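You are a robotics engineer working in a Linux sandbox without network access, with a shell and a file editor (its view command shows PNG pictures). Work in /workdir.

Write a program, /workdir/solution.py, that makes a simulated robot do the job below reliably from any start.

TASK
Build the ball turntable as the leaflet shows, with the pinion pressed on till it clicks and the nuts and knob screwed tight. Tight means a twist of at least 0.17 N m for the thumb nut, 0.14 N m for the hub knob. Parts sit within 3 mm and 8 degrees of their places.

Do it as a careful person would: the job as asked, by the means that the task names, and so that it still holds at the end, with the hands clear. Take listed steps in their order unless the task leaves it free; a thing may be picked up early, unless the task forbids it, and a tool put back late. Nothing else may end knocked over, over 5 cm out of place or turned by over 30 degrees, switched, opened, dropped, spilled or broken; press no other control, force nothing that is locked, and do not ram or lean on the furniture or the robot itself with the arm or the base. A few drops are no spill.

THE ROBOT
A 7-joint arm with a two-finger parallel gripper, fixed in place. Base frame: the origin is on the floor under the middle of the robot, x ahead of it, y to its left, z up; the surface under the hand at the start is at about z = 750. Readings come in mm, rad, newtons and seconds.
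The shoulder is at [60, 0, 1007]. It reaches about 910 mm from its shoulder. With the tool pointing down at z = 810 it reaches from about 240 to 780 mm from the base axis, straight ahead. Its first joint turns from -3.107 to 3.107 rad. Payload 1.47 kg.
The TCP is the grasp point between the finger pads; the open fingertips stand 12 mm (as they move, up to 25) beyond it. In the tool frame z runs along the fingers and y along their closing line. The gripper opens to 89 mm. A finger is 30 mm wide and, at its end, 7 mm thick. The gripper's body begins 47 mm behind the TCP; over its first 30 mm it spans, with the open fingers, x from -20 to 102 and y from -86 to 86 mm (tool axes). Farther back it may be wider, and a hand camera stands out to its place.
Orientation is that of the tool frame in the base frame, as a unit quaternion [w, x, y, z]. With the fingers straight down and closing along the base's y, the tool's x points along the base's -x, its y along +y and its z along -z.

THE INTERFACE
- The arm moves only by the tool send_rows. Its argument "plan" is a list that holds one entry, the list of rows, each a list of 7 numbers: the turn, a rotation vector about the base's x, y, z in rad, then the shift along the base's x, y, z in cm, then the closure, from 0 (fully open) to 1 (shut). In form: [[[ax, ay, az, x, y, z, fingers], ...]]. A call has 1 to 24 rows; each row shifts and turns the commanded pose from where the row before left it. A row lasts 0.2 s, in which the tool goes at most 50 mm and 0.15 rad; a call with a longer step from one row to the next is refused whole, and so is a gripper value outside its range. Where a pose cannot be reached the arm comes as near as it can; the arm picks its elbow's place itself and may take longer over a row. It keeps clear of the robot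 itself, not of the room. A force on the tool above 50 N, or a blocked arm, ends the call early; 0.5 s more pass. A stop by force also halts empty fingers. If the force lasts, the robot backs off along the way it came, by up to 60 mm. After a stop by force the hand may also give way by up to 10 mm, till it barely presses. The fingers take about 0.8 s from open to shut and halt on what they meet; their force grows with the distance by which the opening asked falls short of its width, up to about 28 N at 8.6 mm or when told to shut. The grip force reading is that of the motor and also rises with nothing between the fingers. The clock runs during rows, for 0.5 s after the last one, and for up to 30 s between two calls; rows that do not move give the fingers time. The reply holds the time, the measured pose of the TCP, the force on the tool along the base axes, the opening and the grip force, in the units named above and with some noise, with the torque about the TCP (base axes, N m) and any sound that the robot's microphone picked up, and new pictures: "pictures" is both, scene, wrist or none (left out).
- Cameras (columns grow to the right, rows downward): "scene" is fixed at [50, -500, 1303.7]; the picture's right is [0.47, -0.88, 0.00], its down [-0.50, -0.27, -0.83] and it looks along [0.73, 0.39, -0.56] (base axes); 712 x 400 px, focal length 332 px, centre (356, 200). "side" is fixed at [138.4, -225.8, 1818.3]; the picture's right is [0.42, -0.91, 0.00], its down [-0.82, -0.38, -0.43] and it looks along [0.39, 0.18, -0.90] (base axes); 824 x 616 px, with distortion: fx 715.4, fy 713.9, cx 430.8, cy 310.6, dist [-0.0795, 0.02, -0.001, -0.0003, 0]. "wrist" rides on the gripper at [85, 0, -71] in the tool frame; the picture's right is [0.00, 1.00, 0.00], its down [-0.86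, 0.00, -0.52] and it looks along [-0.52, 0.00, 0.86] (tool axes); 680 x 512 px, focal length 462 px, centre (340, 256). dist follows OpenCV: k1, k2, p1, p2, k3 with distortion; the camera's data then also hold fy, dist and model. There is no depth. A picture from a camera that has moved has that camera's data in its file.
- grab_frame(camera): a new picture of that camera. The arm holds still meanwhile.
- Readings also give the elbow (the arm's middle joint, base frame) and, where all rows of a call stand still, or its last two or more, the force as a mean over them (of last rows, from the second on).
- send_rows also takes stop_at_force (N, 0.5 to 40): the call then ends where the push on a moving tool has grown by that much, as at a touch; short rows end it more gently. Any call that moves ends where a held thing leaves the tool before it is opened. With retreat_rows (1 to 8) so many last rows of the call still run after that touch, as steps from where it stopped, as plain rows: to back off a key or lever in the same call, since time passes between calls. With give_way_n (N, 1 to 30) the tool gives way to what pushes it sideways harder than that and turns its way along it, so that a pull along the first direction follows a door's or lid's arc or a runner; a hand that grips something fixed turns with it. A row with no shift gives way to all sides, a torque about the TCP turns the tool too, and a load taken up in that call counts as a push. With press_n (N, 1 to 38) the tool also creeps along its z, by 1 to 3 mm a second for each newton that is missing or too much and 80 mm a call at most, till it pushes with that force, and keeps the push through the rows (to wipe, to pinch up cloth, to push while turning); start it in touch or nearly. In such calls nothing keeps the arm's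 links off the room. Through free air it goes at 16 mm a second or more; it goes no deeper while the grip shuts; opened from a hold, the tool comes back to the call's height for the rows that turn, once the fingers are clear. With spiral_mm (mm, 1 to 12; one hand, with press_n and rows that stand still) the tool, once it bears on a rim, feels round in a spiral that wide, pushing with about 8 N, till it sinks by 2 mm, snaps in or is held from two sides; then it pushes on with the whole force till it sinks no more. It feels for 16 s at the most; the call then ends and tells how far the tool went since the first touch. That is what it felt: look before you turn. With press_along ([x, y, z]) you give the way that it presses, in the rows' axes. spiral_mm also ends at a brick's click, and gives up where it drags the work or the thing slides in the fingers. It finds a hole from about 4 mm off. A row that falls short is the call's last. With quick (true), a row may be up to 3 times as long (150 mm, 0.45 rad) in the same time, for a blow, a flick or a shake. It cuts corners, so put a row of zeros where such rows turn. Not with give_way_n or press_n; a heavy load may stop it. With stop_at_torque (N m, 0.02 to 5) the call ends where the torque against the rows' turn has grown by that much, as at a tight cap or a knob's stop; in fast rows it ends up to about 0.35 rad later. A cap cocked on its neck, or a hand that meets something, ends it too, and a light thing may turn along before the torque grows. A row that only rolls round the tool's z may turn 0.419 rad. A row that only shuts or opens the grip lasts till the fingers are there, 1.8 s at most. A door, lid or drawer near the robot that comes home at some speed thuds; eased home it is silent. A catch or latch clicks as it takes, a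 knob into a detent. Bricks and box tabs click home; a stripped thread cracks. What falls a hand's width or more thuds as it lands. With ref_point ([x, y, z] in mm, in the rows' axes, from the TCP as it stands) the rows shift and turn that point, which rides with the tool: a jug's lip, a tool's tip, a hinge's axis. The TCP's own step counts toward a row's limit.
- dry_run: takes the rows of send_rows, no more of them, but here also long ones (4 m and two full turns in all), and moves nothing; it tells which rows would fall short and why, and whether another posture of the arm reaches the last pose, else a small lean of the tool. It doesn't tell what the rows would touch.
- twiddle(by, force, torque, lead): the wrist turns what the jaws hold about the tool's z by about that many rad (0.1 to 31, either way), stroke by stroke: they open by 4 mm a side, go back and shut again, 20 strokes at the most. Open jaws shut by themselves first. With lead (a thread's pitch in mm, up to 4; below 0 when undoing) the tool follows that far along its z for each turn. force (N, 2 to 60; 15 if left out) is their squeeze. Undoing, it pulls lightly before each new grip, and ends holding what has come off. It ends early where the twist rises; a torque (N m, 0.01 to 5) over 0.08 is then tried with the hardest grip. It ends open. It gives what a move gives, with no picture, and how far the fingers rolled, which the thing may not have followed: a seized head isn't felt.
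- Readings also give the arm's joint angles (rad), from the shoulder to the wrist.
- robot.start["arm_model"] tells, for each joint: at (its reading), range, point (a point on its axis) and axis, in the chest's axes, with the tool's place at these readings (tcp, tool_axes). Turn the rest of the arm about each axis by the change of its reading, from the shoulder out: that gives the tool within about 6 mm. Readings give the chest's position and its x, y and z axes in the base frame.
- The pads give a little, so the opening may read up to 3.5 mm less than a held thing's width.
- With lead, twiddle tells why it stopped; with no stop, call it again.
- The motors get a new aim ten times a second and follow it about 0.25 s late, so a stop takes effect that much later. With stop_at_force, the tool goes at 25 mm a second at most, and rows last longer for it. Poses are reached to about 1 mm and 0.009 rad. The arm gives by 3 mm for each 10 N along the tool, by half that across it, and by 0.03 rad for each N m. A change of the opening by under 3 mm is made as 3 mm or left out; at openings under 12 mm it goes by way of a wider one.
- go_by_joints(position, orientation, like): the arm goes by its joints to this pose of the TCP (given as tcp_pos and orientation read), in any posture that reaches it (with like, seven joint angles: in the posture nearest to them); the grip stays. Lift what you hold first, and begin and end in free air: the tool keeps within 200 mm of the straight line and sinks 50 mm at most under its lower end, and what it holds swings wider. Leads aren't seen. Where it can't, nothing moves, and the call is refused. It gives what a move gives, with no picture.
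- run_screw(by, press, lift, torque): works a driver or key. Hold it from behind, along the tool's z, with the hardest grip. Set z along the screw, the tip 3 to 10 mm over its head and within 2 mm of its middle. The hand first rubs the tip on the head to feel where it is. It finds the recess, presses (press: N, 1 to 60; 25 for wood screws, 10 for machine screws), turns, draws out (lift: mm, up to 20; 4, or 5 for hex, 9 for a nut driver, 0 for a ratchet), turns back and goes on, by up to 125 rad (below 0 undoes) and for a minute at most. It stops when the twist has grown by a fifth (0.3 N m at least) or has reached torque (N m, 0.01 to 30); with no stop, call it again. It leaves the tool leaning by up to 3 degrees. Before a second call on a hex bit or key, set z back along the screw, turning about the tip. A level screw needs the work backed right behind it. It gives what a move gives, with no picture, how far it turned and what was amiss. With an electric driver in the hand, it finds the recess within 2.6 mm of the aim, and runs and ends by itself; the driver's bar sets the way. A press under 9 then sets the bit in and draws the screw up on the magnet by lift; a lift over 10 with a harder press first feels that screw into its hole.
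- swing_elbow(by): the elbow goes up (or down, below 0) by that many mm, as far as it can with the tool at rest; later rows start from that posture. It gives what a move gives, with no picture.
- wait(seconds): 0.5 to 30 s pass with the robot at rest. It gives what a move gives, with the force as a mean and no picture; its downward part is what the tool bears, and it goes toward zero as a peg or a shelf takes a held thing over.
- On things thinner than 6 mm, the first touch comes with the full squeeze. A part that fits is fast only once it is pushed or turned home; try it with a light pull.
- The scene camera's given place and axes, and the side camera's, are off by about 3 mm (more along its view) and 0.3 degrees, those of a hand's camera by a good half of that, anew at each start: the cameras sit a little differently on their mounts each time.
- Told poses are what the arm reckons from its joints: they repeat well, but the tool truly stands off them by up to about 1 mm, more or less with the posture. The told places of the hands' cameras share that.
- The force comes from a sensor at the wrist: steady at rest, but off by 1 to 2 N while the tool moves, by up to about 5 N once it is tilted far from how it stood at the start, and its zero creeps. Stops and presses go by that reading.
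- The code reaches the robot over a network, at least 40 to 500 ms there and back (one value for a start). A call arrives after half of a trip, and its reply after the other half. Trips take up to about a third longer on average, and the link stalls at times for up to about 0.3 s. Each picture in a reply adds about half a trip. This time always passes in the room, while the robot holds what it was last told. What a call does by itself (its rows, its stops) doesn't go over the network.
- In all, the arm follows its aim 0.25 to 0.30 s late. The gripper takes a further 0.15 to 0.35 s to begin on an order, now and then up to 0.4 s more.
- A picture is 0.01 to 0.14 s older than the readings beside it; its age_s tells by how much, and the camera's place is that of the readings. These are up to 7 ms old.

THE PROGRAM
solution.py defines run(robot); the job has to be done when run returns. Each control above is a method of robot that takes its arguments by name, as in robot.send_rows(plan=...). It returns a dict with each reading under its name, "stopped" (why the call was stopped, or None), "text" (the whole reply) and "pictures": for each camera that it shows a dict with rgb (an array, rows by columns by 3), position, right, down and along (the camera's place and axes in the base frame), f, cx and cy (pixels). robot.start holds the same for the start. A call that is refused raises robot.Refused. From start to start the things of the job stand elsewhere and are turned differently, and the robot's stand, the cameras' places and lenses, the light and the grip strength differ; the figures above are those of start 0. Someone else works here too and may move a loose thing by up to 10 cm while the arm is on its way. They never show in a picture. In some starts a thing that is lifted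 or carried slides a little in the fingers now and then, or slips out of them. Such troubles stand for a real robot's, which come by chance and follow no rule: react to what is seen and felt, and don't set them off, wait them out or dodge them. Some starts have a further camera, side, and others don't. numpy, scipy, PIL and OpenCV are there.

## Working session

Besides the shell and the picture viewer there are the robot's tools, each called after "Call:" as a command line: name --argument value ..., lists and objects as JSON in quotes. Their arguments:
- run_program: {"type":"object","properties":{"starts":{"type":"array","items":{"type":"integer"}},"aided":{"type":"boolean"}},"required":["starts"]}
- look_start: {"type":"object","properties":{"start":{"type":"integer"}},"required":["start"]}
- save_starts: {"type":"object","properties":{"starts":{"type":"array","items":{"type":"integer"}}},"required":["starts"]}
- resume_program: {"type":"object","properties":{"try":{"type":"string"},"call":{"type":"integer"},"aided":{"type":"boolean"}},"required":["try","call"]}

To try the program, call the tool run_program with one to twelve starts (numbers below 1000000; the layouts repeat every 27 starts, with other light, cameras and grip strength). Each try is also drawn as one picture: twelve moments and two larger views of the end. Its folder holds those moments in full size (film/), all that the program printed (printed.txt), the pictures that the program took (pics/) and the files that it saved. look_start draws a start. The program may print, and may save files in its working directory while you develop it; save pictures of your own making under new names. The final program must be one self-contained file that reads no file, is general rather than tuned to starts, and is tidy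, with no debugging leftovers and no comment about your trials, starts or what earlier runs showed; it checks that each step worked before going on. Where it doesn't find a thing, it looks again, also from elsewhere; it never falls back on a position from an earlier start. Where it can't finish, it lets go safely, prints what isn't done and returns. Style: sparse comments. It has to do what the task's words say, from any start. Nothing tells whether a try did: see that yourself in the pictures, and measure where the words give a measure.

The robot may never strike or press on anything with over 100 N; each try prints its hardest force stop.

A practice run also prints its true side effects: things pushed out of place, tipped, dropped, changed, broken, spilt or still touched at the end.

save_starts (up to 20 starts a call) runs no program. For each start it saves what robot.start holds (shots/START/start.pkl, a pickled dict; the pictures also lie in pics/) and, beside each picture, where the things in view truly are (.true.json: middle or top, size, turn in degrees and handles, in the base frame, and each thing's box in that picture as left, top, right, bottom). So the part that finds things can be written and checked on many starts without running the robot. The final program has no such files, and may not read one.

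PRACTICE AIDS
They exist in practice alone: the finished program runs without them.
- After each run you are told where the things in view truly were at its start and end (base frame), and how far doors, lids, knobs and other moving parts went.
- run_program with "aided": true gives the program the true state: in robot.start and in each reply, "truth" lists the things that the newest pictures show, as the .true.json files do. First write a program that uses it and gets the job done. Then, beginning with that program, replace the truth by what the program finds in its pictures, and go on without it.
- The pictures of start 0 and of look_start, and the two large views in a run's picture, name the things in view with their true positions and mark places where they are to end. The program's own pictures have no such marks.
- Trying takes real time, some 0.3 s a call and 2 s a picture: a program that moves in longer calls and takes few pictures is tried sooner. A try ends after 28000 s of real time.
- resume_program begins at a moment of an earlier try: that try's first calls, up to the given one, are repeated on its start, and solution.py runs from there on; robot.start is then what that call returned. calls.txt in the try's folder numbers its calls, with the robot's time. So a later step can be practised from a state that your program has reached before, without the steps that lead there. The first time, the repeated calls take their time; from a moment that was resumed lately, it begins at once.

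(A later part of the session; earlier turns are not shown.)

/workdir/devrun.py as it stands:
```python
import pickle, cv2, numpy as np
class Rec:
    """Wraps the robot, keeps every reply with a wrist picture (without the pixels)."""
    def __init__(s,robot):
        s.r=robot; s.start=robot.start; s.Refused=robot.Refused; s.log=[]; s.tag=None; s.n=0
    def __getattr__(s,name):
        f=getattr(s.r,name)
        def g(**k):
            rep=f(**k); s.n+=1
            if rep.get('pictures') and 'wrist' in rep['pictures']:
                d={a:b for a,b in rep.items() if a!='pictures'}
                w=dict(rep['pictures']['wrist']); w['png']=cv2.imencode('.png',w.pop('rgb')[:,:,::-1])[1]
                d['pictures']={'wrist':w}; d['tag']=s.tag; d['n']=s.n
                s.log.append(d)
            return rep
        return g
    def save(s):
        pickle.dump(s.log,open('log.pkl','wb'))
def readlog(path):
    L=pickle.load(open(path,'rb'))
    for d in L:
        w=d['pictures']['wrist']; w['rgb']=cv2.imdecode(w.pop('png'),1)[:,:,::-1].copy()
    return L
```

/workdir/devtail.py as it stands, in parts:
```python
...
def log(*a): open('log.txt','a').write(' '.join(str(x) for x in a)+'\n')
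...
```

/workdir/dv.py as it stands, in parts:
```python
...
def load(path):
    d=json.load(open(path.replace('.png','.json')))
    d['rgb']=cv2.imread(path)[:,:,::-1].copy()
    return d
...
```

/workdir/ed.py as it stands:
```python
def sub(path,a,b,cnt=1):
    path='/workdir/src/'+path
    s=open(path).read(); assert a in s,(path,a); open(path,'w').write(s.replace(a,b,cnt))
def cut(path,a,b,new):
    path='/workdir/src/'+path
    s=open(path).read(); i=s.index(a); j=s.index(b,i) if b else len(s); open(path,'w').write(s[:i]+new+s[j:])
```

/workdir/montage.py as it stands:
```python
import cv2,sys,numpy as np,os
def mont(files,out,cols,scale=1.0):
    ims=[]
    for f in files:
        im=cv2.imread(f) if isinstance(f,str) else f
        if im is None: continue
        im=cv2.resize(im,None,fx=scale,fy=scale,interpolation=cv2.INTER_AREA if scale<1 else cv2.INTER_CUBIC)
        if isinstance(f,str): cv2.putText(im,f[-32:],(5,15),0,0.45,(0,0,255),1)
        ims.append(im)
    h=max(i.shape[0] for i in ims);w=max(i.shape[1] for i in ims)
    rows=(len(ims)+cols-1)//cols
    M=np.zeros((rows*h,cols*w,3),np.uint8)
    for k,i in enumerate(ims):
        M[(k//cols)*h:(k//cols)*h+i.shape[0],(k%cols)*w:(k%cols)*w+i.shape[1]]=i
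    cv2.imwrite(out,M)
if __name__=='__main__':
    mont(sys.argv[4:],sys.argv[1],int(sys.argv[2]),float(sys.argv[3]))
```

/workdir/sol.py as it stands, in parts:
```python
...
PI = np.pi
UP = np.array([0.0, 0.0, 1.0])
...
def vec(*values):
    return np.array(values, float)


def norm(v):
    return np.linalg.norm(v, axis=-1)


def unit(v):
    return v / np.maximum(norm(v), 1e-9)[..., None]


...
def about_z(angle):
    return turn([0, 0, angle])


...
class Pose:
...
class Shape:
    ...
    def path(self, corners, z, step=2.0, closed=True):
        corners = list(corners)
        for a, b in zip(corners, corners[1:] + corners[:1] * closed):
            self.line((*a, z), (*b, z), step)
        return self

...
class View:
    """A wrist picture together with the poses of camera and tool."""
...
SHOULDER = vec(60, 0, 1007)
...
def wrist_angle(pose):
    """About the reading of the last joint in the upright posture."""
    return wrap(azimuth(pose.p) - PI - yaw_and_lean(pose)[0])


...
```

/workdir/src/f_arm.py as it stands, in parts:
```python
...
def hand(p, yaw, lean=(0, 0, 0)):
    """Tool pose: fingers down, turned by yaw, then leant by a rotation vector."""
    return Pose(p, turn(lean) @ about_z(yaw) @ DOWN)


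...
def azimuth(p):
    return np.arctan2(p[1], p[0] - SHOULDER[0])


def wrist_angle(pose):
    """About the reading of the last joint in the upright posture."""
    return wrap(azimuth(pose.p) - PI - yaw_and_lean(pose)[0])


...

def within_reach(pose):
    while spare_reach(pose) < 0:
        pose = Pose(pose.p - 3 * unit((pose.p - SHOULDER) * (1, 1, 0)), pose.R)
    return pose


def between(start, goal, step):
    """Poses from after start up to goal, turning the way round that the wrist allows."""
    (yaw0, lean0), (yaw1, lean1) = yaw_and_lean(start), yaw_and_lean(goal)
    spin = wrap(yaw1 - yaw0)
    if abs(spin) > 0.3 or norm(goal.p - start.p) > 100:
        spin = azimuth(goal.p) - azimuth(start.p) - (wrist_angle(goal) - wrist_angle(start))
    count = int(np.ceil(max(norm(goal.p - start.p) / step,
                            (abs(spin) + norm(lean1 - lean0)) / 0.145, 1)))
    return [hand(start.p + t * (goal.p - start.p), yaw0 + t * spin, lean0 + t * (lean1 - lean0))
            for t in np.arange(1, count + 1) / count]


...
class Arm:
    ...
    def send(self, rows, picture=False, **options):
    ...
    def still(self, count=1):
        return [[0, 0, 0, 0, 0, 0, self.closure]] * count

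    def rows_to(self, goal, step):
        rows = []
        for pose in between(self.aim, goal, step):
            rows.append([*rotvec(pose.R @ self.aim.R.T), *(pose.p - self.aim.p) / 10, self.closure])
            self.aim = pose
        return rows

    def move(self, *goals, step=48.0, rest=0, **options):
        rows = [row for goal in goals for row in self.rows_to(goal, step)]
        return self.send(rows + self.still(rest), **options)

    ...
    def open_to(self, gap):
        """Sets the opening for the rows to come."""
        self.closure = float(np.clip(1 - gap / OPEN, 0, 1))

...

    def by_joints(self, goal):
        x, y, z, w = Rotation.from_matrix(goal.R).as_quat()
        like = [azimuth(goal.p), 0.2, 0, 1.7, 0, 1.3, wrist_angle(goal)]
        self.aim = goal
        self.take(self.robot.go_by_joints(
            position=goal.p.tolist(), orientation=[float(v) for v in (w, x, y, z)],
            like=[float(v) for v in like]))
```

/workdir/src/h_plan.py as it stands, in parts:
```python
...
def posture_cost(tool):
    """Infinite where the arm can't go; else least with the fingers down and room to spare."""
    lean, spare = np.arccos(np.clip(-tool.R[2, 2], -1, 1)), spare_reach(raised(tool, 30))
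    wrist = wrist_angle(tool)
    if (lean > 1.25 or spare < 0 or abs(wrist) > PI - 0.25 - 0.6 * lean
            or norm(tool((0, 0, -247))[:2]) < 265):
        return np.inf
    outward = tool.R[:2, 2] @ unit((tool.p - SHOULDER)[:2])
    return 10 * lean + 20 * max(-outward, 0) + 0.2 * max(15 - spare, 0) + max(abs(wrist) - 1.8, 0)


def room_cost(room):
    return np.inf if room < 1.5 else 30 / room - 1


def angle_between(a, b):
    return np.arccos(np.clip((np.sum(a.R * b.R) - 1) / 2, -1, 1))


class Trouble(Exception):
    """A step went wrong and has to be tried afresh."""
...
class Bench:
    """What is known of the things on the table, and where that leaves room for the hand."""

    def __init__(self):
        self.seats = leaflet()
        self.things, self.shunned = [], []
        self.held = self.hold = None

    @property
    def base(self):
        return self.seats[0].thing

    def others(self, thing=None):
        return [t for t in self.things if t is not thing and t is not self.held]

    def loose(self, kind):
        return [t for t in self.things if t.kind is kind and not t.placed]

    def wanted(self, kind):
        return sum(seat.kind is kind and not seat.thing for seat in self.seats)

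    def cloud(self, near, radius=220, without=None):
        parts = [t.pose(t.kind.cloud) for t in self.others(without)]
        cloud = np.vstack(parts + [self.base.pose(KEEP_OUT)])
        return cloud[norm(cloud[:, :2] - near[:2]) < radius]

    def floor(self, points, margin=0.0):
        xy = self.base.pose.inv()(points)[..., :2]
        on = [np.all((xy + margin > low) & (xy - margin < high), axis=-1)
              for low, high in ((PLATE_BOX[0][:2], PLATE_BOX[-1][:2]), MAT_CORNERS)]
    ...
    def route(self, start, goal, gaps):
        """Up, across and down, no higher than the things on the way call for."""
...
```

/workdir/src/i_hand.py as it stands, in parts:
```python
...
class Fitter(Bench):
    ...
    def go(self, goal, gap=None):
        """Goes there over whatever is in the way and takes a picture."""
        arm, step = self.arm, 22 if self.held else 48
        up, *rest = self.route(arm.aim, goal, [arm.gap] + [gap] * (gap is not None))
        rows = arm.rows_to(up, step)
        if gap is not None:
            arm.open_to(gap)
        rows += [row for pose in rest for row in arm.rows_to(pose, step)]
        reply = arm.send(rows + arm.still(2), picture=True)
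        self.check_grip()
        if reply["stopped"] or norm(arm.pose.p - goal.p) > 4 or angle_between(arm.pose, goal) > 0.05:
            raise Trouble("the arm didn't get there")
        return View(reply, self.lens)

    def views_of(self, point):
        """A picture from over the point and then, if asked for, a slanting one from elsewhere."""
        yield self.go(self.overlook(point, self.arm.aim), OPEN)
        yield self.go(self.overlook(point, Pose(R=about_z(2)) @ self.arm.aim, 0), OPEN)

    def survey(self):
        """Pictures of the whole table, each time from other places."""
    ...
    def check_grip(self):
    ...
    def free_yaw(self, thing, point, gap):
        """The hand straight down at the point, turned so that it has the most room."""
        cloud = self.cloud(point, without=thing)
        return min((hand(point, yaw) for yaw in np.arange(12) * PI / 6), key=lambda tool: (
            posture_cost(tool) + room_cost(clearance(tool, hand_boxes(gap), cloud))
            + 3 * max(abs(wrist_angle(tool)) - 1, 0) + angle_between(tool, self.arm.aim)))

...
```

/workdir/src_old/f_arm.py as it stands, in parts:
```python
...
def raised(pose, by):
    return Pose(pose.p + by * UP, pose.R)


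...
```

```bash
cd /workdir; cat > t3.py <<'EOF'
from rp import *
import glob
def wrist_joints(pose):
    along=pose.R[:,2]; flange=pose.p-247*along-SHOULDER; forearm=unit(flange)
    for k in range(4):
        across=unit(forearm-(forearm@along)*along) if k==0 else unit(across+unit(forearm-(forearm@along)*along))
        wrist=flange-76*across; reach=min(norm(wrist),648); out=unit(wrist*(1,1,0))
        dip=np.arccos(np.clip((351.2**2+reach**2-297.7**2)/(2*351.2*reach),-1,1))+0.2225-np.arcsin(unit(wrist)[2])
        forearm=np.cos(dip)*out-np.sin(dip)*UP
    under=-np.sin(dip)*out-np.cos(dip)*UP; side=np.cross(UP,out)
    j5=np.arctan2(along@side,along@under); j6=np.arccos(forearm@along)
    x,y,_=forearm@pose.R
    return j5,j6,np.arctan2(-y,x)
if __name__=='__main__':
  for f in ['015_start0','015_start54']:
    L=pickle.load(open(f'runs/{f}/log.pkl','rb'))
    for d in L[:150:2]:
        w,x,y,z=d['orientation']; po=Pose(d['tcp_pos'],Rotation.from_quat([x,y,z,w]).as_matrix())
        e=np.array(d['elbow'])-SHOULDER; out=unit((po.p-247*po.R[:,2]-SHOULDER)*(1,1,0))
        print(d['n'],po.p.round(),np.array(d['joint angles']),np.array(wrist_joints(po)),round(wrist_angle(po),2),'elbow side',round(e@np.cross(UP,out)))
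EOF
python3 t3.py | head -120
```

```text
3 [ 528.  318. 1070.] [ 0.03  0.04  0.36  1.9   0.79  1.   -1.6 ] [ 0.81  1.   -1.62] -1.01 elbow side 0
5 [ 527.    9. 1082.] [-0.23 -0.06  0.05  1.82  0.42  1.41 -1.87] [ 0.41  1.41 -1.87] -1.59 elbow side 1
7 [ 526. -277. 1101.] [-0.46  0.26 -0.17  1.33  0.16  1.58 -2.23] [ 0.12  1.57 -2.2 ] -2.14 elbow side 8
9 [568. 166. 836.] [-0.09  0.36  0.27  2.05  0.6   0.75 -1.86] [ 0.72  0.8  -1.94] -1.26 elbow side -13
13 [567. 214. 815.] [ 0.32  0.46  0.09  1.89 -0.05  0.8  -1.14] [ 0.    0.8  -1.17] -1.17 elbow side -9
22 [580. -60. 885.] [-0.01  0.26 -0.12  1.96  0.04  0.92 -1.19] [ 0.    0.92 -1.16] -1.16 elbow side 8
29 [579. -61. 885.] [-0.03  0.26 -0.11  1.97  0.09  0.9  -1.24] [ 0.06  0.9  -1.22] -1.17 elbow side 7
34 [578. -63. 860.] [-0.05  0.28 -0.1   2.01  0.1   0.83 -1.25] [ 0.06  0.83 -1.23] -1.17 elbow side 8
36 [373. 292. 838.] [ 0.33 -0.05  0.53  2.64  1.24  0.12 -1.4 ] [ 1.21  0.1  -1.38] -0.3 elbow side 16
41 [398. 334. 815.] [ 0.4   0.29  0.39  2.17 -0.18  0.76  2.95] [-0.02  0.75  2.83] 2.81 elbow side -31
50 [580.  21. 808.] [-0.35  0.41  0.4   2.02 -0.17  0.74 -1.43] [ 0.06  0.73 -1.59] -1.53 elbow side -40
54 [580. -29. 854.] [-0.68  0.44  0.49  1.91  0.34  0.98 -1.99] [ 0.56  1.06 -2.14] -1.63 elbow side -42
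56 [556. 278. 811.] [ 0.21  0.55  0.34  1.8  -0.23  0.84 -1.01] [ 0.    0.82 -1.16] -1.16 elbow side -40
60 [580. -14. 861.] [-0.18  0.3   0.17  1.98 -0.07  0.87 -1.28] [-0.    0.87 -1.33] -1.33 elbow side -12
70 [579. -14. 866.] [-0.18  0.28  0.17  1.99 -0.07  0.88 -1.27] [-0.01  0.87 -1.31] -1.32 elbow side -12
72 [445. 162. 831.] [-0.04 -0.05  0.41  2.63  1.14  0.36 -1.71] [ 1.12  0.34 -1.7 ] -0.65 elbow side 14
76 [467. 210. 808.] [ 0.09  0.25  0.39  2.25 -0.15  0.68 -1.06] [ 0.    0.68 -1.16] -1.16 elbow side -27
82 [580.  30. 832.] [-0.19  0.36  0.27  2.   -0.14  0.81 -1.42] [-0.01  0.8  -1.5 ] -1.52 elbow side -24
87 [579.  30. 862.] [-0.2   0.3   0.27  2.   -0.13  0.86 -1.43] [-0.02  0.86 -1.51] -1.53 elbow side -21
89 [580.  22. 848.] [-0.4   0.34  0.47  2.   -0.2   0.84 -2.95] [ 0.    0.82 -3.1 ] -3.1 elbow side -40
96 [658. 156. 830.] [ 0.12  0.64  0.17  1.55 -0.12  0.95 -1.25] [ 0.01  0.95 -1.32] -1.32 elbow side -20
100 [579. -62. 919.] [-0.17  0.22  0.05  1.91 -0.    1.01 -1.43] [ 0.01  1.01 -1.44] -1.43 elbow side -3
109 [579. -60. 884.] [-0.17  0.26  0.06  1.96 -0.01  0.92 -1.43] [ 0.01  0.92 -1.44] -1.43 elbow side -4
111 [475.  34. 846.] [-0.24 -0.05  0.18  2.56  0.91  0.59 -1.86] [ 0.89  0.59 -1.86] -0.97 elbow side 8
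115 [500.  76. 840.] [-0.12  0.12  0.29  2.31 -0.04  0.72 -0.86] [ 0.01  0.72 -0.89] -0.88 elbow side -9
124 [537. -14. 830.] [-0.21  0.23  0.18  2.19 -0.06  0.72 -1.04] [ 0.    0.72 -1.09] -1.08 elbow side -12
128 [493. -38. 856.] [-0.14 -0.08  0.03  2.6   0.98  0.36 -1.52] [ 0.98  0.36 -1.53] -0.61 elbow side 5
130 [684. 278. 837.] [ 0.49  0.88 -0.12  1.12  0.1   1.13 -0.41] [ 0.    1.12 -0.37] -0.36 elbow side 12
134 [627. -13. 889.] [ 0.26  0.41 -0.32  1.75  0.15  1.   -0.12] [ 0.    0.99 -0.02] -0.02 elbow side 29
143 [627. -14. 824.] [ 0.25  0.49 -0.31  1.84  0.22  0.81 -0.18] [ 0.02  0.8  -0.05] -0.03 elbow side 35
147 [578. -40. 858.] [ 0.08  0.16 -0.19  2.31  0.89  0.4  -1.41] [ 0.84  0.38 -1.38] -0.6 elbow side 20
149 [511. 152. 806.] [ 0.48  0.27 -0.16  2.21  0.07  0.66  0.28] [-0.01  0.66  0.33] 0.33 elbow side 12
153 [553. -15. 859.] [ 0.25  0.22 -0.29  2.11  0.08  0.82 -0.09] [-0.    0.82 -0.03] -0.03 elbow side 16
162 [553. -14. 880.] [ 0.25  0.19 -0.28  2.08  0.07  0.89 -0.07] [-0.    0.89 -0.03] -0.03 elbow side 14
164 [633. -24. 882.] [ 0.28  0.23 -0.3   2.24  0.31  0.2  -0.28] [ 0.07  0.18 -0.1 ] -0.04 elbow side 23
169 [681. -27. 815.] [-0.09  0.68  0.06  1.53 -0.05  0.93 -2.37] [ 0.    0.94 -2.4 ] -2.4 elbow side -7
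177 [537. -15. 857.] [ 0.04  0.17 -0.08  2.17  0.04  0.8  -1.11] [ 0.02  0.8  -1.09] -1.08 elbow side 4
181 [537. -14. 854.] [ 0.26  0.17 -0.29  2.19  0.06  0.77  2.79] [-0.01  0.77  2.85] 2.84 elbow side 14
185 [494. -39. 893.] [-0.02 -0.18 -0.13  2.6   0.72  0.43 -1.29] [ 0.77  0.44 -1.33] -0.61 elbow side -7
187 [681.  30. 806.] [ 0.12  0.69 -0.09  1.53  0.07  0.93 -1.31] [ 0.    0.92 -1.26] -1.26 elbow side 11
191 [622. -12. 868.] [ 0.1   0.41 -0.14  1.8   0.07  0.94 -1.12] [ 0.    0.93 -1.08] -1.07 elbow side 13
196 [621. -14. 855.] [ 0.42  0.47 -0.51  1.81  0.3   0.93  1.59] [0.02 0.89 1.77] 1.79 elbow side 52
201 [620. -14. 890.] [ 0.19  0.37 -0.25  1.8   0.12  0.96  0.55] [0.01 0.96 0.62] 0.63 elbow side 21
203 [ 597. -185.  833.] [-0.    0.34 -0.33  2.28 -0.12  0.06  0.35] [-0.66  0.11  0.78] 0.19 elbow side 24
207 [ 640. -213.  817.] [-0.22  0.67 -0.17  1.55  0.13  0.94  0.35] [0.   0.93 0.42] 0.43 elbow side 20
210 [ 528. -277. 1100.] [-0.63  0.26  0.06  1.33  0.11  1.56 -2.18] [ 0.12  1.56 -2.19] -2.13 elbow side -3
212 [ 528.   10. 1081.] [-0.41 -0.06  0.23  1.82  0.42  1.41 -1.87] [ 0.41  1.41 -1.87] -1.59 elbow side 4
214 [ 529.  319. 1070.] [-0.09  0.05  0.48  1.89  0.78  1.   -1.59] [ 0.8   1.01 -1.61] -1.01 elbow side -2
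216 [ 641. -212.  813.] [-0.27  0.67 -0.11  1.55  0.09  0.93 -1.47] [ 0.01  0.92 -1.42] -1.42 elbow side 14
220 [580. -60. 913.] [-0.08  0.23 -0.04  1.91  0.02  1.   -1.18] [ 0.01  1.   -1.18] -1.17 elbow side 2
230 [581. -60. 916.] [-0.09  0.23 -0.03  1.91  0.01  1.01 -1.18] [ 0.01  1.01 -1.18] -1.17 elbow side 2
232 [ 659. -124.  882.] [-0.3   0.51 -0.07  1.67  0.65  0.98 -1.78] [ 0.61  0.97 -1.76] -1.25 elbow side 15
236 [675. -85. 811.] [ 0.14  0.7  -0.34  1.56  0.26  0.92 -0.27] [-0.02  0.89 -0.11] -0.13 elbow side 43
242 [577. -65. 896.] [ 0.08  0.25 -0.22  1.95  0.06  0.95 -1.2 ] [-0.    0.95 -1.16] -1.16 elbow side 13
246 [579. -60. 892.] [ 0.37  0.3  -0.53  1.93  0.2   0.97  3.06] [ 0.02  0.96 -3.1 ] -3.08 elbow side 38
250 [581. -10. 936.] [ 0.41  0.26 -0.26  1.86 -0.47  1.15  1.95] [-0.54  1.18  2.  ] 1.55 elbow side 12
252 [ 691. -322.  824.] [-0.36  0.9  -0.11  1.16 -0.08  0.96  0.93] [-0.19  0.96  0.98] 0.84 elbow side 9
256 [621. -60. 899.] [-0.38  0.27  0.27  1.97  0.    0.73 -0.38] [ 0.11  0.74 -0.45] -0.36 elbow side -17
264 [614. -64. 923.] [-0.44  0.22  0.32  1.96 -0.    0.79 -0.36] [ 0.1   0.79 -0.43] -0.34 elbow side -17
266 [ 562. -337.  837.] [-0.75  0.43  0.14  2.01  0.68  0.37 -1.23] [ 0.78  0.41 -1.3 ] -0.59 elbow side 2
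270 [ 610. -338.  820.] [-0.43  0.76 -0.16  1.38  0.13  1.01 -0.62] [-0.    1.   -0.55] -0.55 elbow side 20
277 [557. -18. 885.] [-0.18  0.19  0.16  2.06 -0.07  0.89 -1.54] [-0.03  0.89 -1.57] -1.59 elbow side -8
281 [533. -63. 928.] [-0.36  0.01  0.04  2.21  0.64  0.91 -1.76] [ 0.63  0.91 -1.76] -1.18 elbow side 3
283 [ 550. -345.  821.] [-0.33  0.63 -0.35  1.64  0.26  0.93 -0.77] [ 0.    0.91 -0.61] -0.61 elbow side 43
287 [557. -97. 899.] [-0.1   0.2  -0.09  2.    0.01  0.95 -1.49] [-0.01  0.95 -1.48] -1.49 elbow side 4
295 [557. -97. 926.] [-0.11  0.16 -0.09  1.97  0.01  1.01 -1.5 ] [-0.    1.01 -1.49] -1.49 elbow side 4
297 [ 460. -298.  844.] [-0.5   0.24 -0.3   2.2   0.85  0.78 -1.96] [ 0.78  0.73 -1.92] -1.16 elbow side 28
301 [ 502. -275.  815.] [-0.2   0.4  -0.37  2.02  0.21  0.76 -1.22] [ 0.    0.75 -1.08] -1.08 elbow side 37
309 [628. -60. 948.] [ 0.08  0.36 -0.22  1.63  0.09  1.16 -0.66] [ 0.    1.15 -0.61] -0.61 elbow side 16
311 [ 417. -125.  842.] [ 0.09 -0.22 -0.55  2.74  0.79  0.42 -1.69] [ 0.96  0.51 -1.81] -0.86 elbow side -35
316 [ 459. -102.  815.] [-0.24  0.07 -0.01  2.45  0.02  0.62  2.62] [0.01 0.62 2.61] 2.63 elbow side 1
323 [558. -18. 947.] [-0.09  0.11  0.06  1.97 -0.02  1.06 -1.59] [-0.01  1.06 -1.59] -1.6 elbow side -2
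325 [ 365. -433.  834.] [-0.74  0.45 -0.44  1.92  0.82  1.04 -2.19] [ 0.64  0.94 -2.08] -1.48 elbow side 51
329 [ 408. -407.  809.] [-0.56  0.45 -0.32  1.96  0.2   0.76 -2.84] [ 0.    0.75 -2.7 ] -2.7 elbow side 35
337 [557. -97. 944.] [-0.09  0.14 -0.11  1.94  0.01  1.07 -1.24] [-0.    1.07 -1.23] -1.24 elbow side 4
3 [ 528.  318. 1070.] [-0.3   0.04  0.7   1.9   0.77  0.99 -1.58] [ 0.81  1.01 -1.61] -1.01 elbow side -4
5 [ 528.    9. 1082.] [-0.54 -0.06  0.35  1.82  0.43  1.42 -1.88] [ 0.41  1.41 -1.87] -1.59 elbow side 6
7 [ 526. -277. 1101.] [-0.77  0.27  0.23  1.33  0.06  1.56 -2.15] [ 0.12  1.57 -2.19] -2.14 elbow side -11
9 [569. 166. 836.] [-0.37  0.42  0.57  2.05  0.43  0.7  -1.74] [ 0.72  0.8  -1.93] -1.25 elbow side -46
13 [568. 216. 815.] [ 0.12  0.48  0.31  1.88 -0.2   0.81 -1.04] [ 0.    0.8  -1.17] -1.17 elbow side -35
19 [582. -59. 887.] [-0.22  0.27  0.11  1.94 -0.03  0.93 -1.14] [ 0.    0.93 -1.16] -1.16 elbow side -8
27 [581. -60. 886.] [-0.24  0.26  0.11  1.97  0.02  0.9  -1.19] [ 0.05  0.9  -1.21] -1.16 elbow side -6
32 [581. -60. 890.] [-0.25  0.25  0.12  1.97  0.05  0.9  -1.23] [ 0.09  0.91 -1.26] -1.17 elbow side -6
38 [581. -62. 918.] [-0.26  0.22  0.12  1.92  0.06  0.99 -1.23] [ 0.09  0.99 -1.25] -1.17 elbow side -5
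40 [372. 292. 835.] [ 0.09 -0.04  0.77  2.64  1.25  0.12 -1.4 ] [ 1.21  0.09 -1.37] -0.3 elbow side 18
45 [396. 335. 815.] [ 0.27  0.29  0.52  2.2  -0.22  0.7   2.96] [0.   0.69 2.8 ] 2.8 elbow side -39
51 [582.  22. 808.] [-0.46  0.45  0.53  2.01 -0.33  0.76 -1.31] [-0.    0.73 -1.53] -1.53 elbow side -58
55 [581. -28. 854.] [-0.87  0.49  0.71  1.92  0.21  0.95 -1.91] [ 0.56  1.05 -2.15] -1.63 elbow side -68
57 [557. 279. 811.] [ 0.12  0.57  0.45  1.8  -0.32  0.84 -0.96] [-0.    0.81 -1.16] -1.17 elbow side -54
61 [582. -13. 862.] [-0.26  0.3   0.25  1.98 -0.09  0.86 -1.01] [ 0.01  0.86 -1.08] -1.08 elbow side -18
68 [581. -12. 828.] [-0.25  0.36  0.24  2.01 -0.13  0.78 -0.99] [-0.    0.77 -1.07] -1.08 elbow side -22
72 [556. -56. 872.] [-0.5   0.17  0.24  2.2   0.67  0.76 -1.8 ] [ 0.71  0.78 -1.84] -1.16 elbow side -4
74 [ 528.  318. 1070.] [-0.13  0.04  0.52  1.9   0.78  0.99 -1.59] [ 0.81  1.01 -1.61] -1.01 elbow side -1
76 [ 528.   10. 1082.] [-0.38 -0.05  0.19  1.82  0.42  1.42 -1.87] [ 0.41  1.42 -1.86] -1.59 elbow side 3
78 [ 527. -277. 1100.] [-0.64  0.26  0.06  1.34  0.1   1.56 -2.19] [ 0.12  1.56 -2.2 ] -2.14 elbow side -2
80 [ 528.  318. 1071.] [-0.16  0.04  0.55  1.9   0.78  0.99 -1.59] [ 0.81  1.01 -1.62] -1.01 elbow side -2
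82 [ 528.    9. 1081.] [-0.41 -0.05  0.22  1.82  0.42  1.42 -1.87] [ 0.41  1.41 -1.86] -1.59 elbow side 4
84 [ 527. -277. 1100.] [-0.67  0.26  0.1   1.34  0.09  1.56 -2.18] [ 0.12  1.56 -2.2 ] -2.14 elbow side -5
87 [ 634. -293.  958.] [-0.4   0.34 -0.01  1.78 -0.47  0.67  0.96] [-0.48  0.66  0.97] 0.57 elbow side -7
89 [ 633. -231.  956.] [-0.48  0.52 -0.11  1.43  0.58  1.28 -1.82] [ 0.53  1.26 -1.79] -1.43 elbow side 13
92 [612. -50. 957.] [-0.08  0.07 -0.09  2.13  0.56  0.62 -1.1 ] [ 0.55  0.61 -1.1 ] -0.61 elbow side 7
95 [633. 187. 956.] [ 0.32  0.44  0.21  1.55 -0.63  1.22  1.81] [-0.54  1.18  1.76] 1.36 elbow side -22
97 [660. 240. 956.] [ 0.43  0.54 -0.28  1.43  0.7   1.18 -1.65] [ 0.55  1.12 -1.58] -1.19 elbow side 31
99 [ 529.  318. 1071.] [ 0.62  0.04 -0.25  1.89  0.82  1.02 -1.62] [ 0.81  1.01 -1.62] -1.02 elbow side 6
101 [ 528.    9. 1082.] [ 0.32 -0.06 -0.49  1.82  0.39  1.4  -1.85] [ 0.42  1.41 -1.88] -1.59 elbow side -7
103 [ 527. -277. 1100.] [-0.01  0.33 -0.76  1.32  0.35  1.61 -2.34] [ 0.12  1.57 -2.2 ] -2.14 elbow side 42
106 [ 635. -293.  957.] [ 0.35  0.48 -0.86  1.8   0.12  0.59  0.58] [-0.48  0.65  0.97] 0.58 elbow side 77
108 [ 633. -232.  957.] [ 1.85 -0.82 -2.04  1.43 -0.23  1.2  -1.35] [ 0.53  1.28 -1.79] -1.43 elbow side -114
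111 [612. -50. 956.] [ 1.13  0.39 -1.43  2.08  1.02  0.88 -1.38] [ 0.57  0.62 -1.11] -0.61 elbow side 104
114 [633. 188. 956.] [ 1.41  1.37 -1.74  1.53  0.99  1.42  0.89] [-0.55  1.17  1.77] 1.36 elbow side 190
116 [661. 240. 956.] [ 2.56 -0.97 -1.86  1.45 -0.51  1.1  -0.98] [ 0.55  1.11 -1.58] -1.19 elbow side -141
118 [ 529.  318. 1070.] [ 2.17 -0.78 -1.44  1.94 -0.27  0.8  -0.9 ] [ 0.8   1.   -1.62] -1.02 elbow side -178
120 [ 528.    9. 1081.] [ 1.59 -0.83 -1.25  1.82 -0.43  1.42 -1.2 ] [ 0.41  1.41 -1.87] -1.59 elbow side -190
122 [ 527. -278. 1100.] [ 1.64 -0.81 -1.52  1.28 -0.72  1.76 -1.69] [ 0.12  1.57 -2.2 ] -2.14 elbow side -134
125 [ 634. -294.  958.] [ 1.87 -0.62 -2.04  1.72 -1.12  0.98  1.3 ] [-0.49  0.66  0.98] 0.58 elbow side -121
127 [ 634. -231.  957.] [ 1.75 -1.22 -1.57  1.4  -0.78  1.37 -1.06] [ 0.53  1.26 -1.79] -1.43 elbow side -165
130 [613. -50. 957.] [ 1.57 -0.84 -1.55  2.1  -0.84  0.74 -0.14] [ 0.57  0.62 -1.11] -0.61 elbow side -199
133 [634. 187. 957.] [ 2.92 -0.66 -2.13  1.51 -1.05  1.47  1.99] [-0.55  1.18  1.76] 1.37 elbow side -103
135 [660. 240. 956.] [ 2.52 -1.27 -1.53  1.41 -0.93  1.29 -0.8 ] [ 0.55  1.11 -1.58] -1.19 elbow side -168
137 [ 527.  163. 1074.] [ 2.01 -1.28 -1.13  1.9  -0.82  1.38 -0.69] [ 0.6   1.23 -1.72] -1.28 elbow side -238
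```

```bash
cd /workdir; cat > /tmp/e.py <<'EOF'
import sys; sys.path.insert(0,'/workdir')
from ed import *
cut('f_arm.py','def wrist_angle(pose):','def within_reach','''def wrist_point(pose, forearm=None):
    """Where the forearm ends, from the shoulder."""
    along = pose.R[:, 2]
    flange = pose.p - 247 * along - SHOULDER
    forearm = flange if forearm is None else forearm
    return flange - 76 * unit(forearm - (forearm @ along) * along)


def wrist_joints(pose):
    """The forearm's roll, the wrist's bend and the hand's roll, with the elbow up."""
    along, forearm = pose.R[:, 2], None
    for _ in range(3):
        wrist = wrist_point(pose, forearm)
        reach, out = np.clip(norm(wrist), 60, 648), unit(wrist * (1, 1, 0))
        dip = (np.arccos((351 ** 2 + reach ** 2 - 298 ** 2) / (2 * 351 * reach)) + 0.22
               - np.arcsin(unit(wrist)[2]))
        forearm = np.cos(dip) * out - np.sin(dip) * UP
    side, under = vec(-out[1], out[0], 0), -np.sin(dip) * out - np.cos(dip) * UP
    x, y, z = forearm @ pose.R
    return np.arctan2(along @ side, along @ under), np.arctan2(np.hypot(x, y), z), np.arctan2(-y, x)


def spare_reach(pose):
    return 630 - norm(wrist_point(pose))


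''')
sub('f_arm.py','''        spin = azimuth(goal.p) - azimuth(start.p) - (wrist_angle(goal) - wrist_angle(start))
''','''        before, after = (azimuth(p.p) - sum(wrist_joints(p)[::2]) for p in (start, goal))
        spin += 2 * PI * round((after - before - spin) / (2 * PI))
''')
sub('f_arm.py','''        like = [azimuth(goal.p), 0.2, 0, 1.7, 0, 1.3, wrist_angle(goal)]
''','''        like = [azimuth(goal.p), 0.2, 0, 1.7, *wrist_joints(goal)]
''')
sub('f_arm.py','''    def by_joints(self, goal):''','''    @property
    def awry(self):
        """Whether the elbow has wandered aside or the wrist has folded over."""
        _, pitch, swing, _, roll, bend, _ = self.reply["joint angles"]
        return abs(swing) > 0.9 or abs(swing * pitch) > 0.35 or abs(roll) > 2.1 or bend < 0

    def straighten(self):
        """Rises, and takes up the posture with the elbow up."""
        self.aim = self.pose
        self.move(within_reach(raised(self.aim, max(1050 - self.aim.p[2], 0))), step=25)
        around = azimuth(self.aim.p)
        self.by_joints(hand(SHOULDER + about_z(around) @ (450, 0, 50), around - 2))

    def by_joints(self, goal):''')
cut('h_plan.py','    lean, spare = np.arccos','def room_cost','''    lean, spare = np.arccos(np.clip(-tool.R[2, 2], -1, 1)), spare_reach(raised(tool, 30))
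    if lean > 1.25 or spare < 0 or norm(tool((0, 0, -247))[:2]) < 265:
        return np.inf
    roll, bend, wrist = wrist_joints(tool)
    bent = np.sin(bend) * np.cos(roll)
    if bent < 0.1 or abs(wrist) > 2.8:
        return np.inf
    inward = -tool.R[:2, 2] @ unit((tool.p - SHOULDER)[:2])
    return (10 * (lean + max(inward, 0)) + 30 * max(0.35 - bent, 0) + 0.2 * max(15 - spare, 0)
            + max(abs(wrist) - 1.8, 0))


''')
sub('i_hand.py','max(abs(wrist_angle(tool)) - 1, 0)','max(abs(wrist_joints(tool)[2]) - 1, 0)')
cut('i_hand.py','        arm, step = self.arm, 22 if self.held else 48','    def views_of','''        arm, step = self.arm, 22 if self.held else 48
        for again in (False, True):
            if again or arm.awry and not self.held:
                arm.straighten()
            up, *rest = self.route(arm.aim, goal, [arm.gap] + [gap] * (gap is not None))
            rows = arm.rows_to(up, step)
            if gap is not None:
                arm.open_to(gap)
            rows += [row for pose in rest for row in arm.rows_to(pose, step)]
            reply = arm.send(rows + arm.still(2), picture=True)
            self.check_grip()
            if reply["stopped"]:
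                break
            if norm(arm.pose.p - goal.p) < 4 and angle_between(arm.pose, goal) < 0.05:
                return View(reply, self.lens)
        raise Trouble("the arm didn't get there")

''')
EOF
python3 /tmp/e.py; grep -n "wrist_angle" src/*; sh mk.sh; cat > t3.py <<'EOF'
from rp import *
import glob,time
for f in ['015_start0']:
    L=pickle.load(open(f'runs/{f}/log.pkl','rb'))
    for d in L[:150:8]:
        w,x,y,z=d['orientation']; po=Pose(d['tcp_pos'],Rotation.from_quat([x,y,z,w]).as_matrix())
        t=time.time(); c=posture_cost(po); t=time.time()-t
        print(d['n'],po.p.round(),np.array(d['joint angles']),np.array(wrist_joints(po)),round(c,1),round(t*1e3,2))
EOF
python3 t3.py; grep -h "the arm didn" -B1 runs/015_start10/log.txt | head -6 | cut -c1-260; grep -h STOP runs/01[456]*/log.txt | sed 's/.*STOP //' | sed 's/[0-9.]\+/N/g' | cut -c1-150 | sort | uniq -c | sort -rn | head -20
```

```text
1555 sol.py
3 [ 528.  318. 1070.] [ 0.03  0.04  0.36  1.9   0.79  1.   -1.6 ] [ 0.81  1.01 -1.61] 7.4 1.29
13 [567. 214. 815.] [ 0.32  0.46  0.09  1.89 -0.05  0.8  -1.14] [ 0.    0.8  -1.17] 0.1 0.18
36 [373. 292. 838.] [ 0.33 -0.05  0.53  2.64  1.24  0.12 -1.4 ] [ 1.84  0.16 -2.13] inf 0.14
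56 [556. 278. 811.] [ 0.21  0.55  0.34  1.8  -0.23  0.84 -1.01] [ 0.    0.82 -1.16] 0.1 0.14
76 [467. 210. 808.] [ 0.09  0.25  0.39  2.25 -0.15  0.68 -1.06] [ 0.    0.68 -1.16] 0.4 0.16
96 [658. 156. 830.] [ 0.12  0.64  0.17  1.55 -0.12  0.95 -1.25] [ 0.01  0.95 -1.32] 0.1 0.14
115 [500.  76. 840.] [-0.12  0.12  0.29  2.31 -0.04  0.72 -0.86] [ 0.01  0.72 -0.89] 0.1 0.14
134 [627. -13. 889.] [ 0.26  0.41 -0.32  1.75  0.15  1.   -0.12] [ 0.    1.   -0.02] 0.0 0.14
153 [553. -15. 859.] [ 0.25  0.22 -0.29  2.11  0.08  0.82 -0.09] [-0.    0.82 -0.03] 0.0 0.14
177 [537. -15. 857.] [ 0.04  0.17 -0.08  2.17  0.04  0.8  -1.11] [ 0.02  0.8  -1.09] 0.1 0.15
191 [622. -12. 868.] [ 0.1   0.41 -0.14  1.8   0.07  0.94 -1.12] [ 0.    0.94 -1.08] 0.0 0.14
207 [ 640. -213.  817.] [-0.22  0.67 -0.17  1.55  0.13  0.94  0.35] [0.   0.94 0.42] 0.0 0.14
216 [ 641. -212.  813.] [-0.27  0.67 -0.11  1.55  0.09  0.93 -1.47] [ 0.01  0.93 -1.42] 0.1 0.15
236 [675. -85. 811.] [ 0.14  0.7  -0.34  1.56  0.26  0.92 -0.27] [-0.02  0.9  -0.11] 0.2 0.14
252 [ 691. -322.  824.] [-0.36  0.9  -0.11  1.16 -0.08  0.96  0.93] [-0.19  0.96  0.98] 2.0 0.14
270 [ 610. -338.  820.] [-0.43  0.76 -0.16  1.38  0.13  1.01 -0.62] [-0.    1.01 -0.55] 0.0 0.14
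287 [557. -97. 899.] [-0.1   0.2  -0.09  2.    0.01  0.95 -1.49] [-0.01  0.95 -1.48] 0.1 0.14
309 [628. -60. 948.] [ 0.08  0.36 -0.22  1.63  0.09  1.16 -0.66] [ 0.    1.16 -0.61] 0.1 0.14
325 [ 365. -433.  834.] [-0.74  0.45 -0.44  1.92  0.82  1.04 -2.19] [ 0.64  0.94 -2.08] 5.3 0.14
  #190  14  pic t=742 [ 436.8  548.6 1002.8] F [ 0.1 -1.3  0.8] gap 89.0  
TROUBLE in go the arm didn't get there
  #191  11  pic t=743 [ 438.5  547.5 1014.2] F [ 0.3 -0.9  0.6] gap 89.0  
TROUBLE in go the arm didn't get there
  #192  11  pic t=744 [ 439.9  546.9 1024.6] F [ 0.3 -1.   0.5] gap 89.0  
TROUBLE in go the arm didn't get there
     94 row N: force 
     18 the twist at the wrist rose to the torque asked for fingers rolled=N
      7 row N: it sank and bears again, or is held from two sides the tool went since the first touch=[-N, N, -N]
      6 row N: the held thing left the tool 
      6 row N: it sank and bears again, or is held from two sides the tool went since the first touch=[-N, -N, -N]
      3 row N: it sank and bears again, or is held from two sides the tool went since the first touch=[-N, -N, N]
      2 the grip shut on nothing fingers rolled=N
      2 row N: it sank and bears again, or is held from two sides the tool went since the first touch=[N, -N, -N]
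      1 row N: it sank and bears again, or is held from two sides the tool went since the first touch=[N, N, -N]
```

```bash
cd /workdir; grep -h "left the tool" -B1 -A2 runs/01[456]*/log.txt | cut -c1-170
```

```text
    hold [-0.2 -0.  35.7] sup 0.69 n 350 world [ 639.6 -212.3  781.6] t[ 0.2 -0.1] y0.0
  #208  23  pic t=747 [ 639.2 -212.3  922.8] F [-0.5  0.3 -0.8] gap 0.0 STOP row 5: the held thing left the tool 
TROUBLE in check_grip it slipped out of the fingers
  #209  24   t=753 [ 527.4 -276.6 1100.5] F [ 0.1  0.  -0.5] gap 88.4  
--
  #151  2   t=371 [682.4 -25.  789.2] F [ 0.1 -0.4  1. ] gap 24.2  
  #152  4  pic t=372 [682.9 -24.7 814.9] F [-0.1 -0.7  0.4] gap 0.0 STOP row 4: the held thing left the tool 
TROUBLE in check_grip it slipped out of the fingers
  #153  16  pic t=376 [ 526.9 -276.4 1100.5] F [-0.4 -0.5  0.4] gap 88.5  
--
  #285  5 stop_at=6  t=1160 [ 442.  -281.5  783.3] F [ 0.3 -0.9 -0.2] gap 57.6  
  #286  2   t=1163 [ 441.7 -280.7  783.6] F [ 0.3 -0.8 -0.2] gap 38.9 STOP row 2: the held thing left the tool 
  #287  4  pic t=1164 [ 441.5 -280.3  808.6] F [ 0.6 -0.4 -0.5] gap 36.7  
TROUBLE in check_grip it slipped out of the fingers
--
  #322  5 stop_at=6  t=1268 [515.3 -46.8 789. ] F [ 0.3 -0.4 -0.3] gap 58.0  
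  #323  2   t=1270 [515.2 -46.8 789.2] F [ 0.3 -0.5 -0.3] gap 38.0 STOP row 2: the held thing left the tool 
  #324  4  pic t=1272 [515.5 -46.5 813.8] F [ 0.4 -0.7 -0.5] gap 36.4  
TROUBLE in check_grip it slipped out of the fingers
--
  #344  6 stop_at=6  t=1339 [ 451.1 -275.8  784.2] F [ 0.6 -0.5 -0.3] gap 58.0  
  #345  2   t=1342 [ 450.7 -275.7  783.9] F [ 0.7 -0.7 -0.5] gap 38.3 STOP row 2: the held thing left the tool 
  #346  4  pic t=1344 [ 450.5 -275.4  808.2] F [ 0.9 -0.6 -0.5] gap 36.4  
TROUBLE in check_grip it slipped out of the fingers
--
  #15  2 stop_at=15  t=51 [731.1  61.1 796.5] F [ 0.4  0.1 -0.1] gap 24.8  
  #16  3  pic t=52 [731.6  61.3 800.1] F [0.4 0.  0.1] gap 0.0 STOP row 1: the held thing left the tool 
  #17  4   t=53 [731.4  61.5 800.1] F [0.4 0.2 0.2] gap 0.0  
TROUBLE in check_grip it slipped out of the fingers
```

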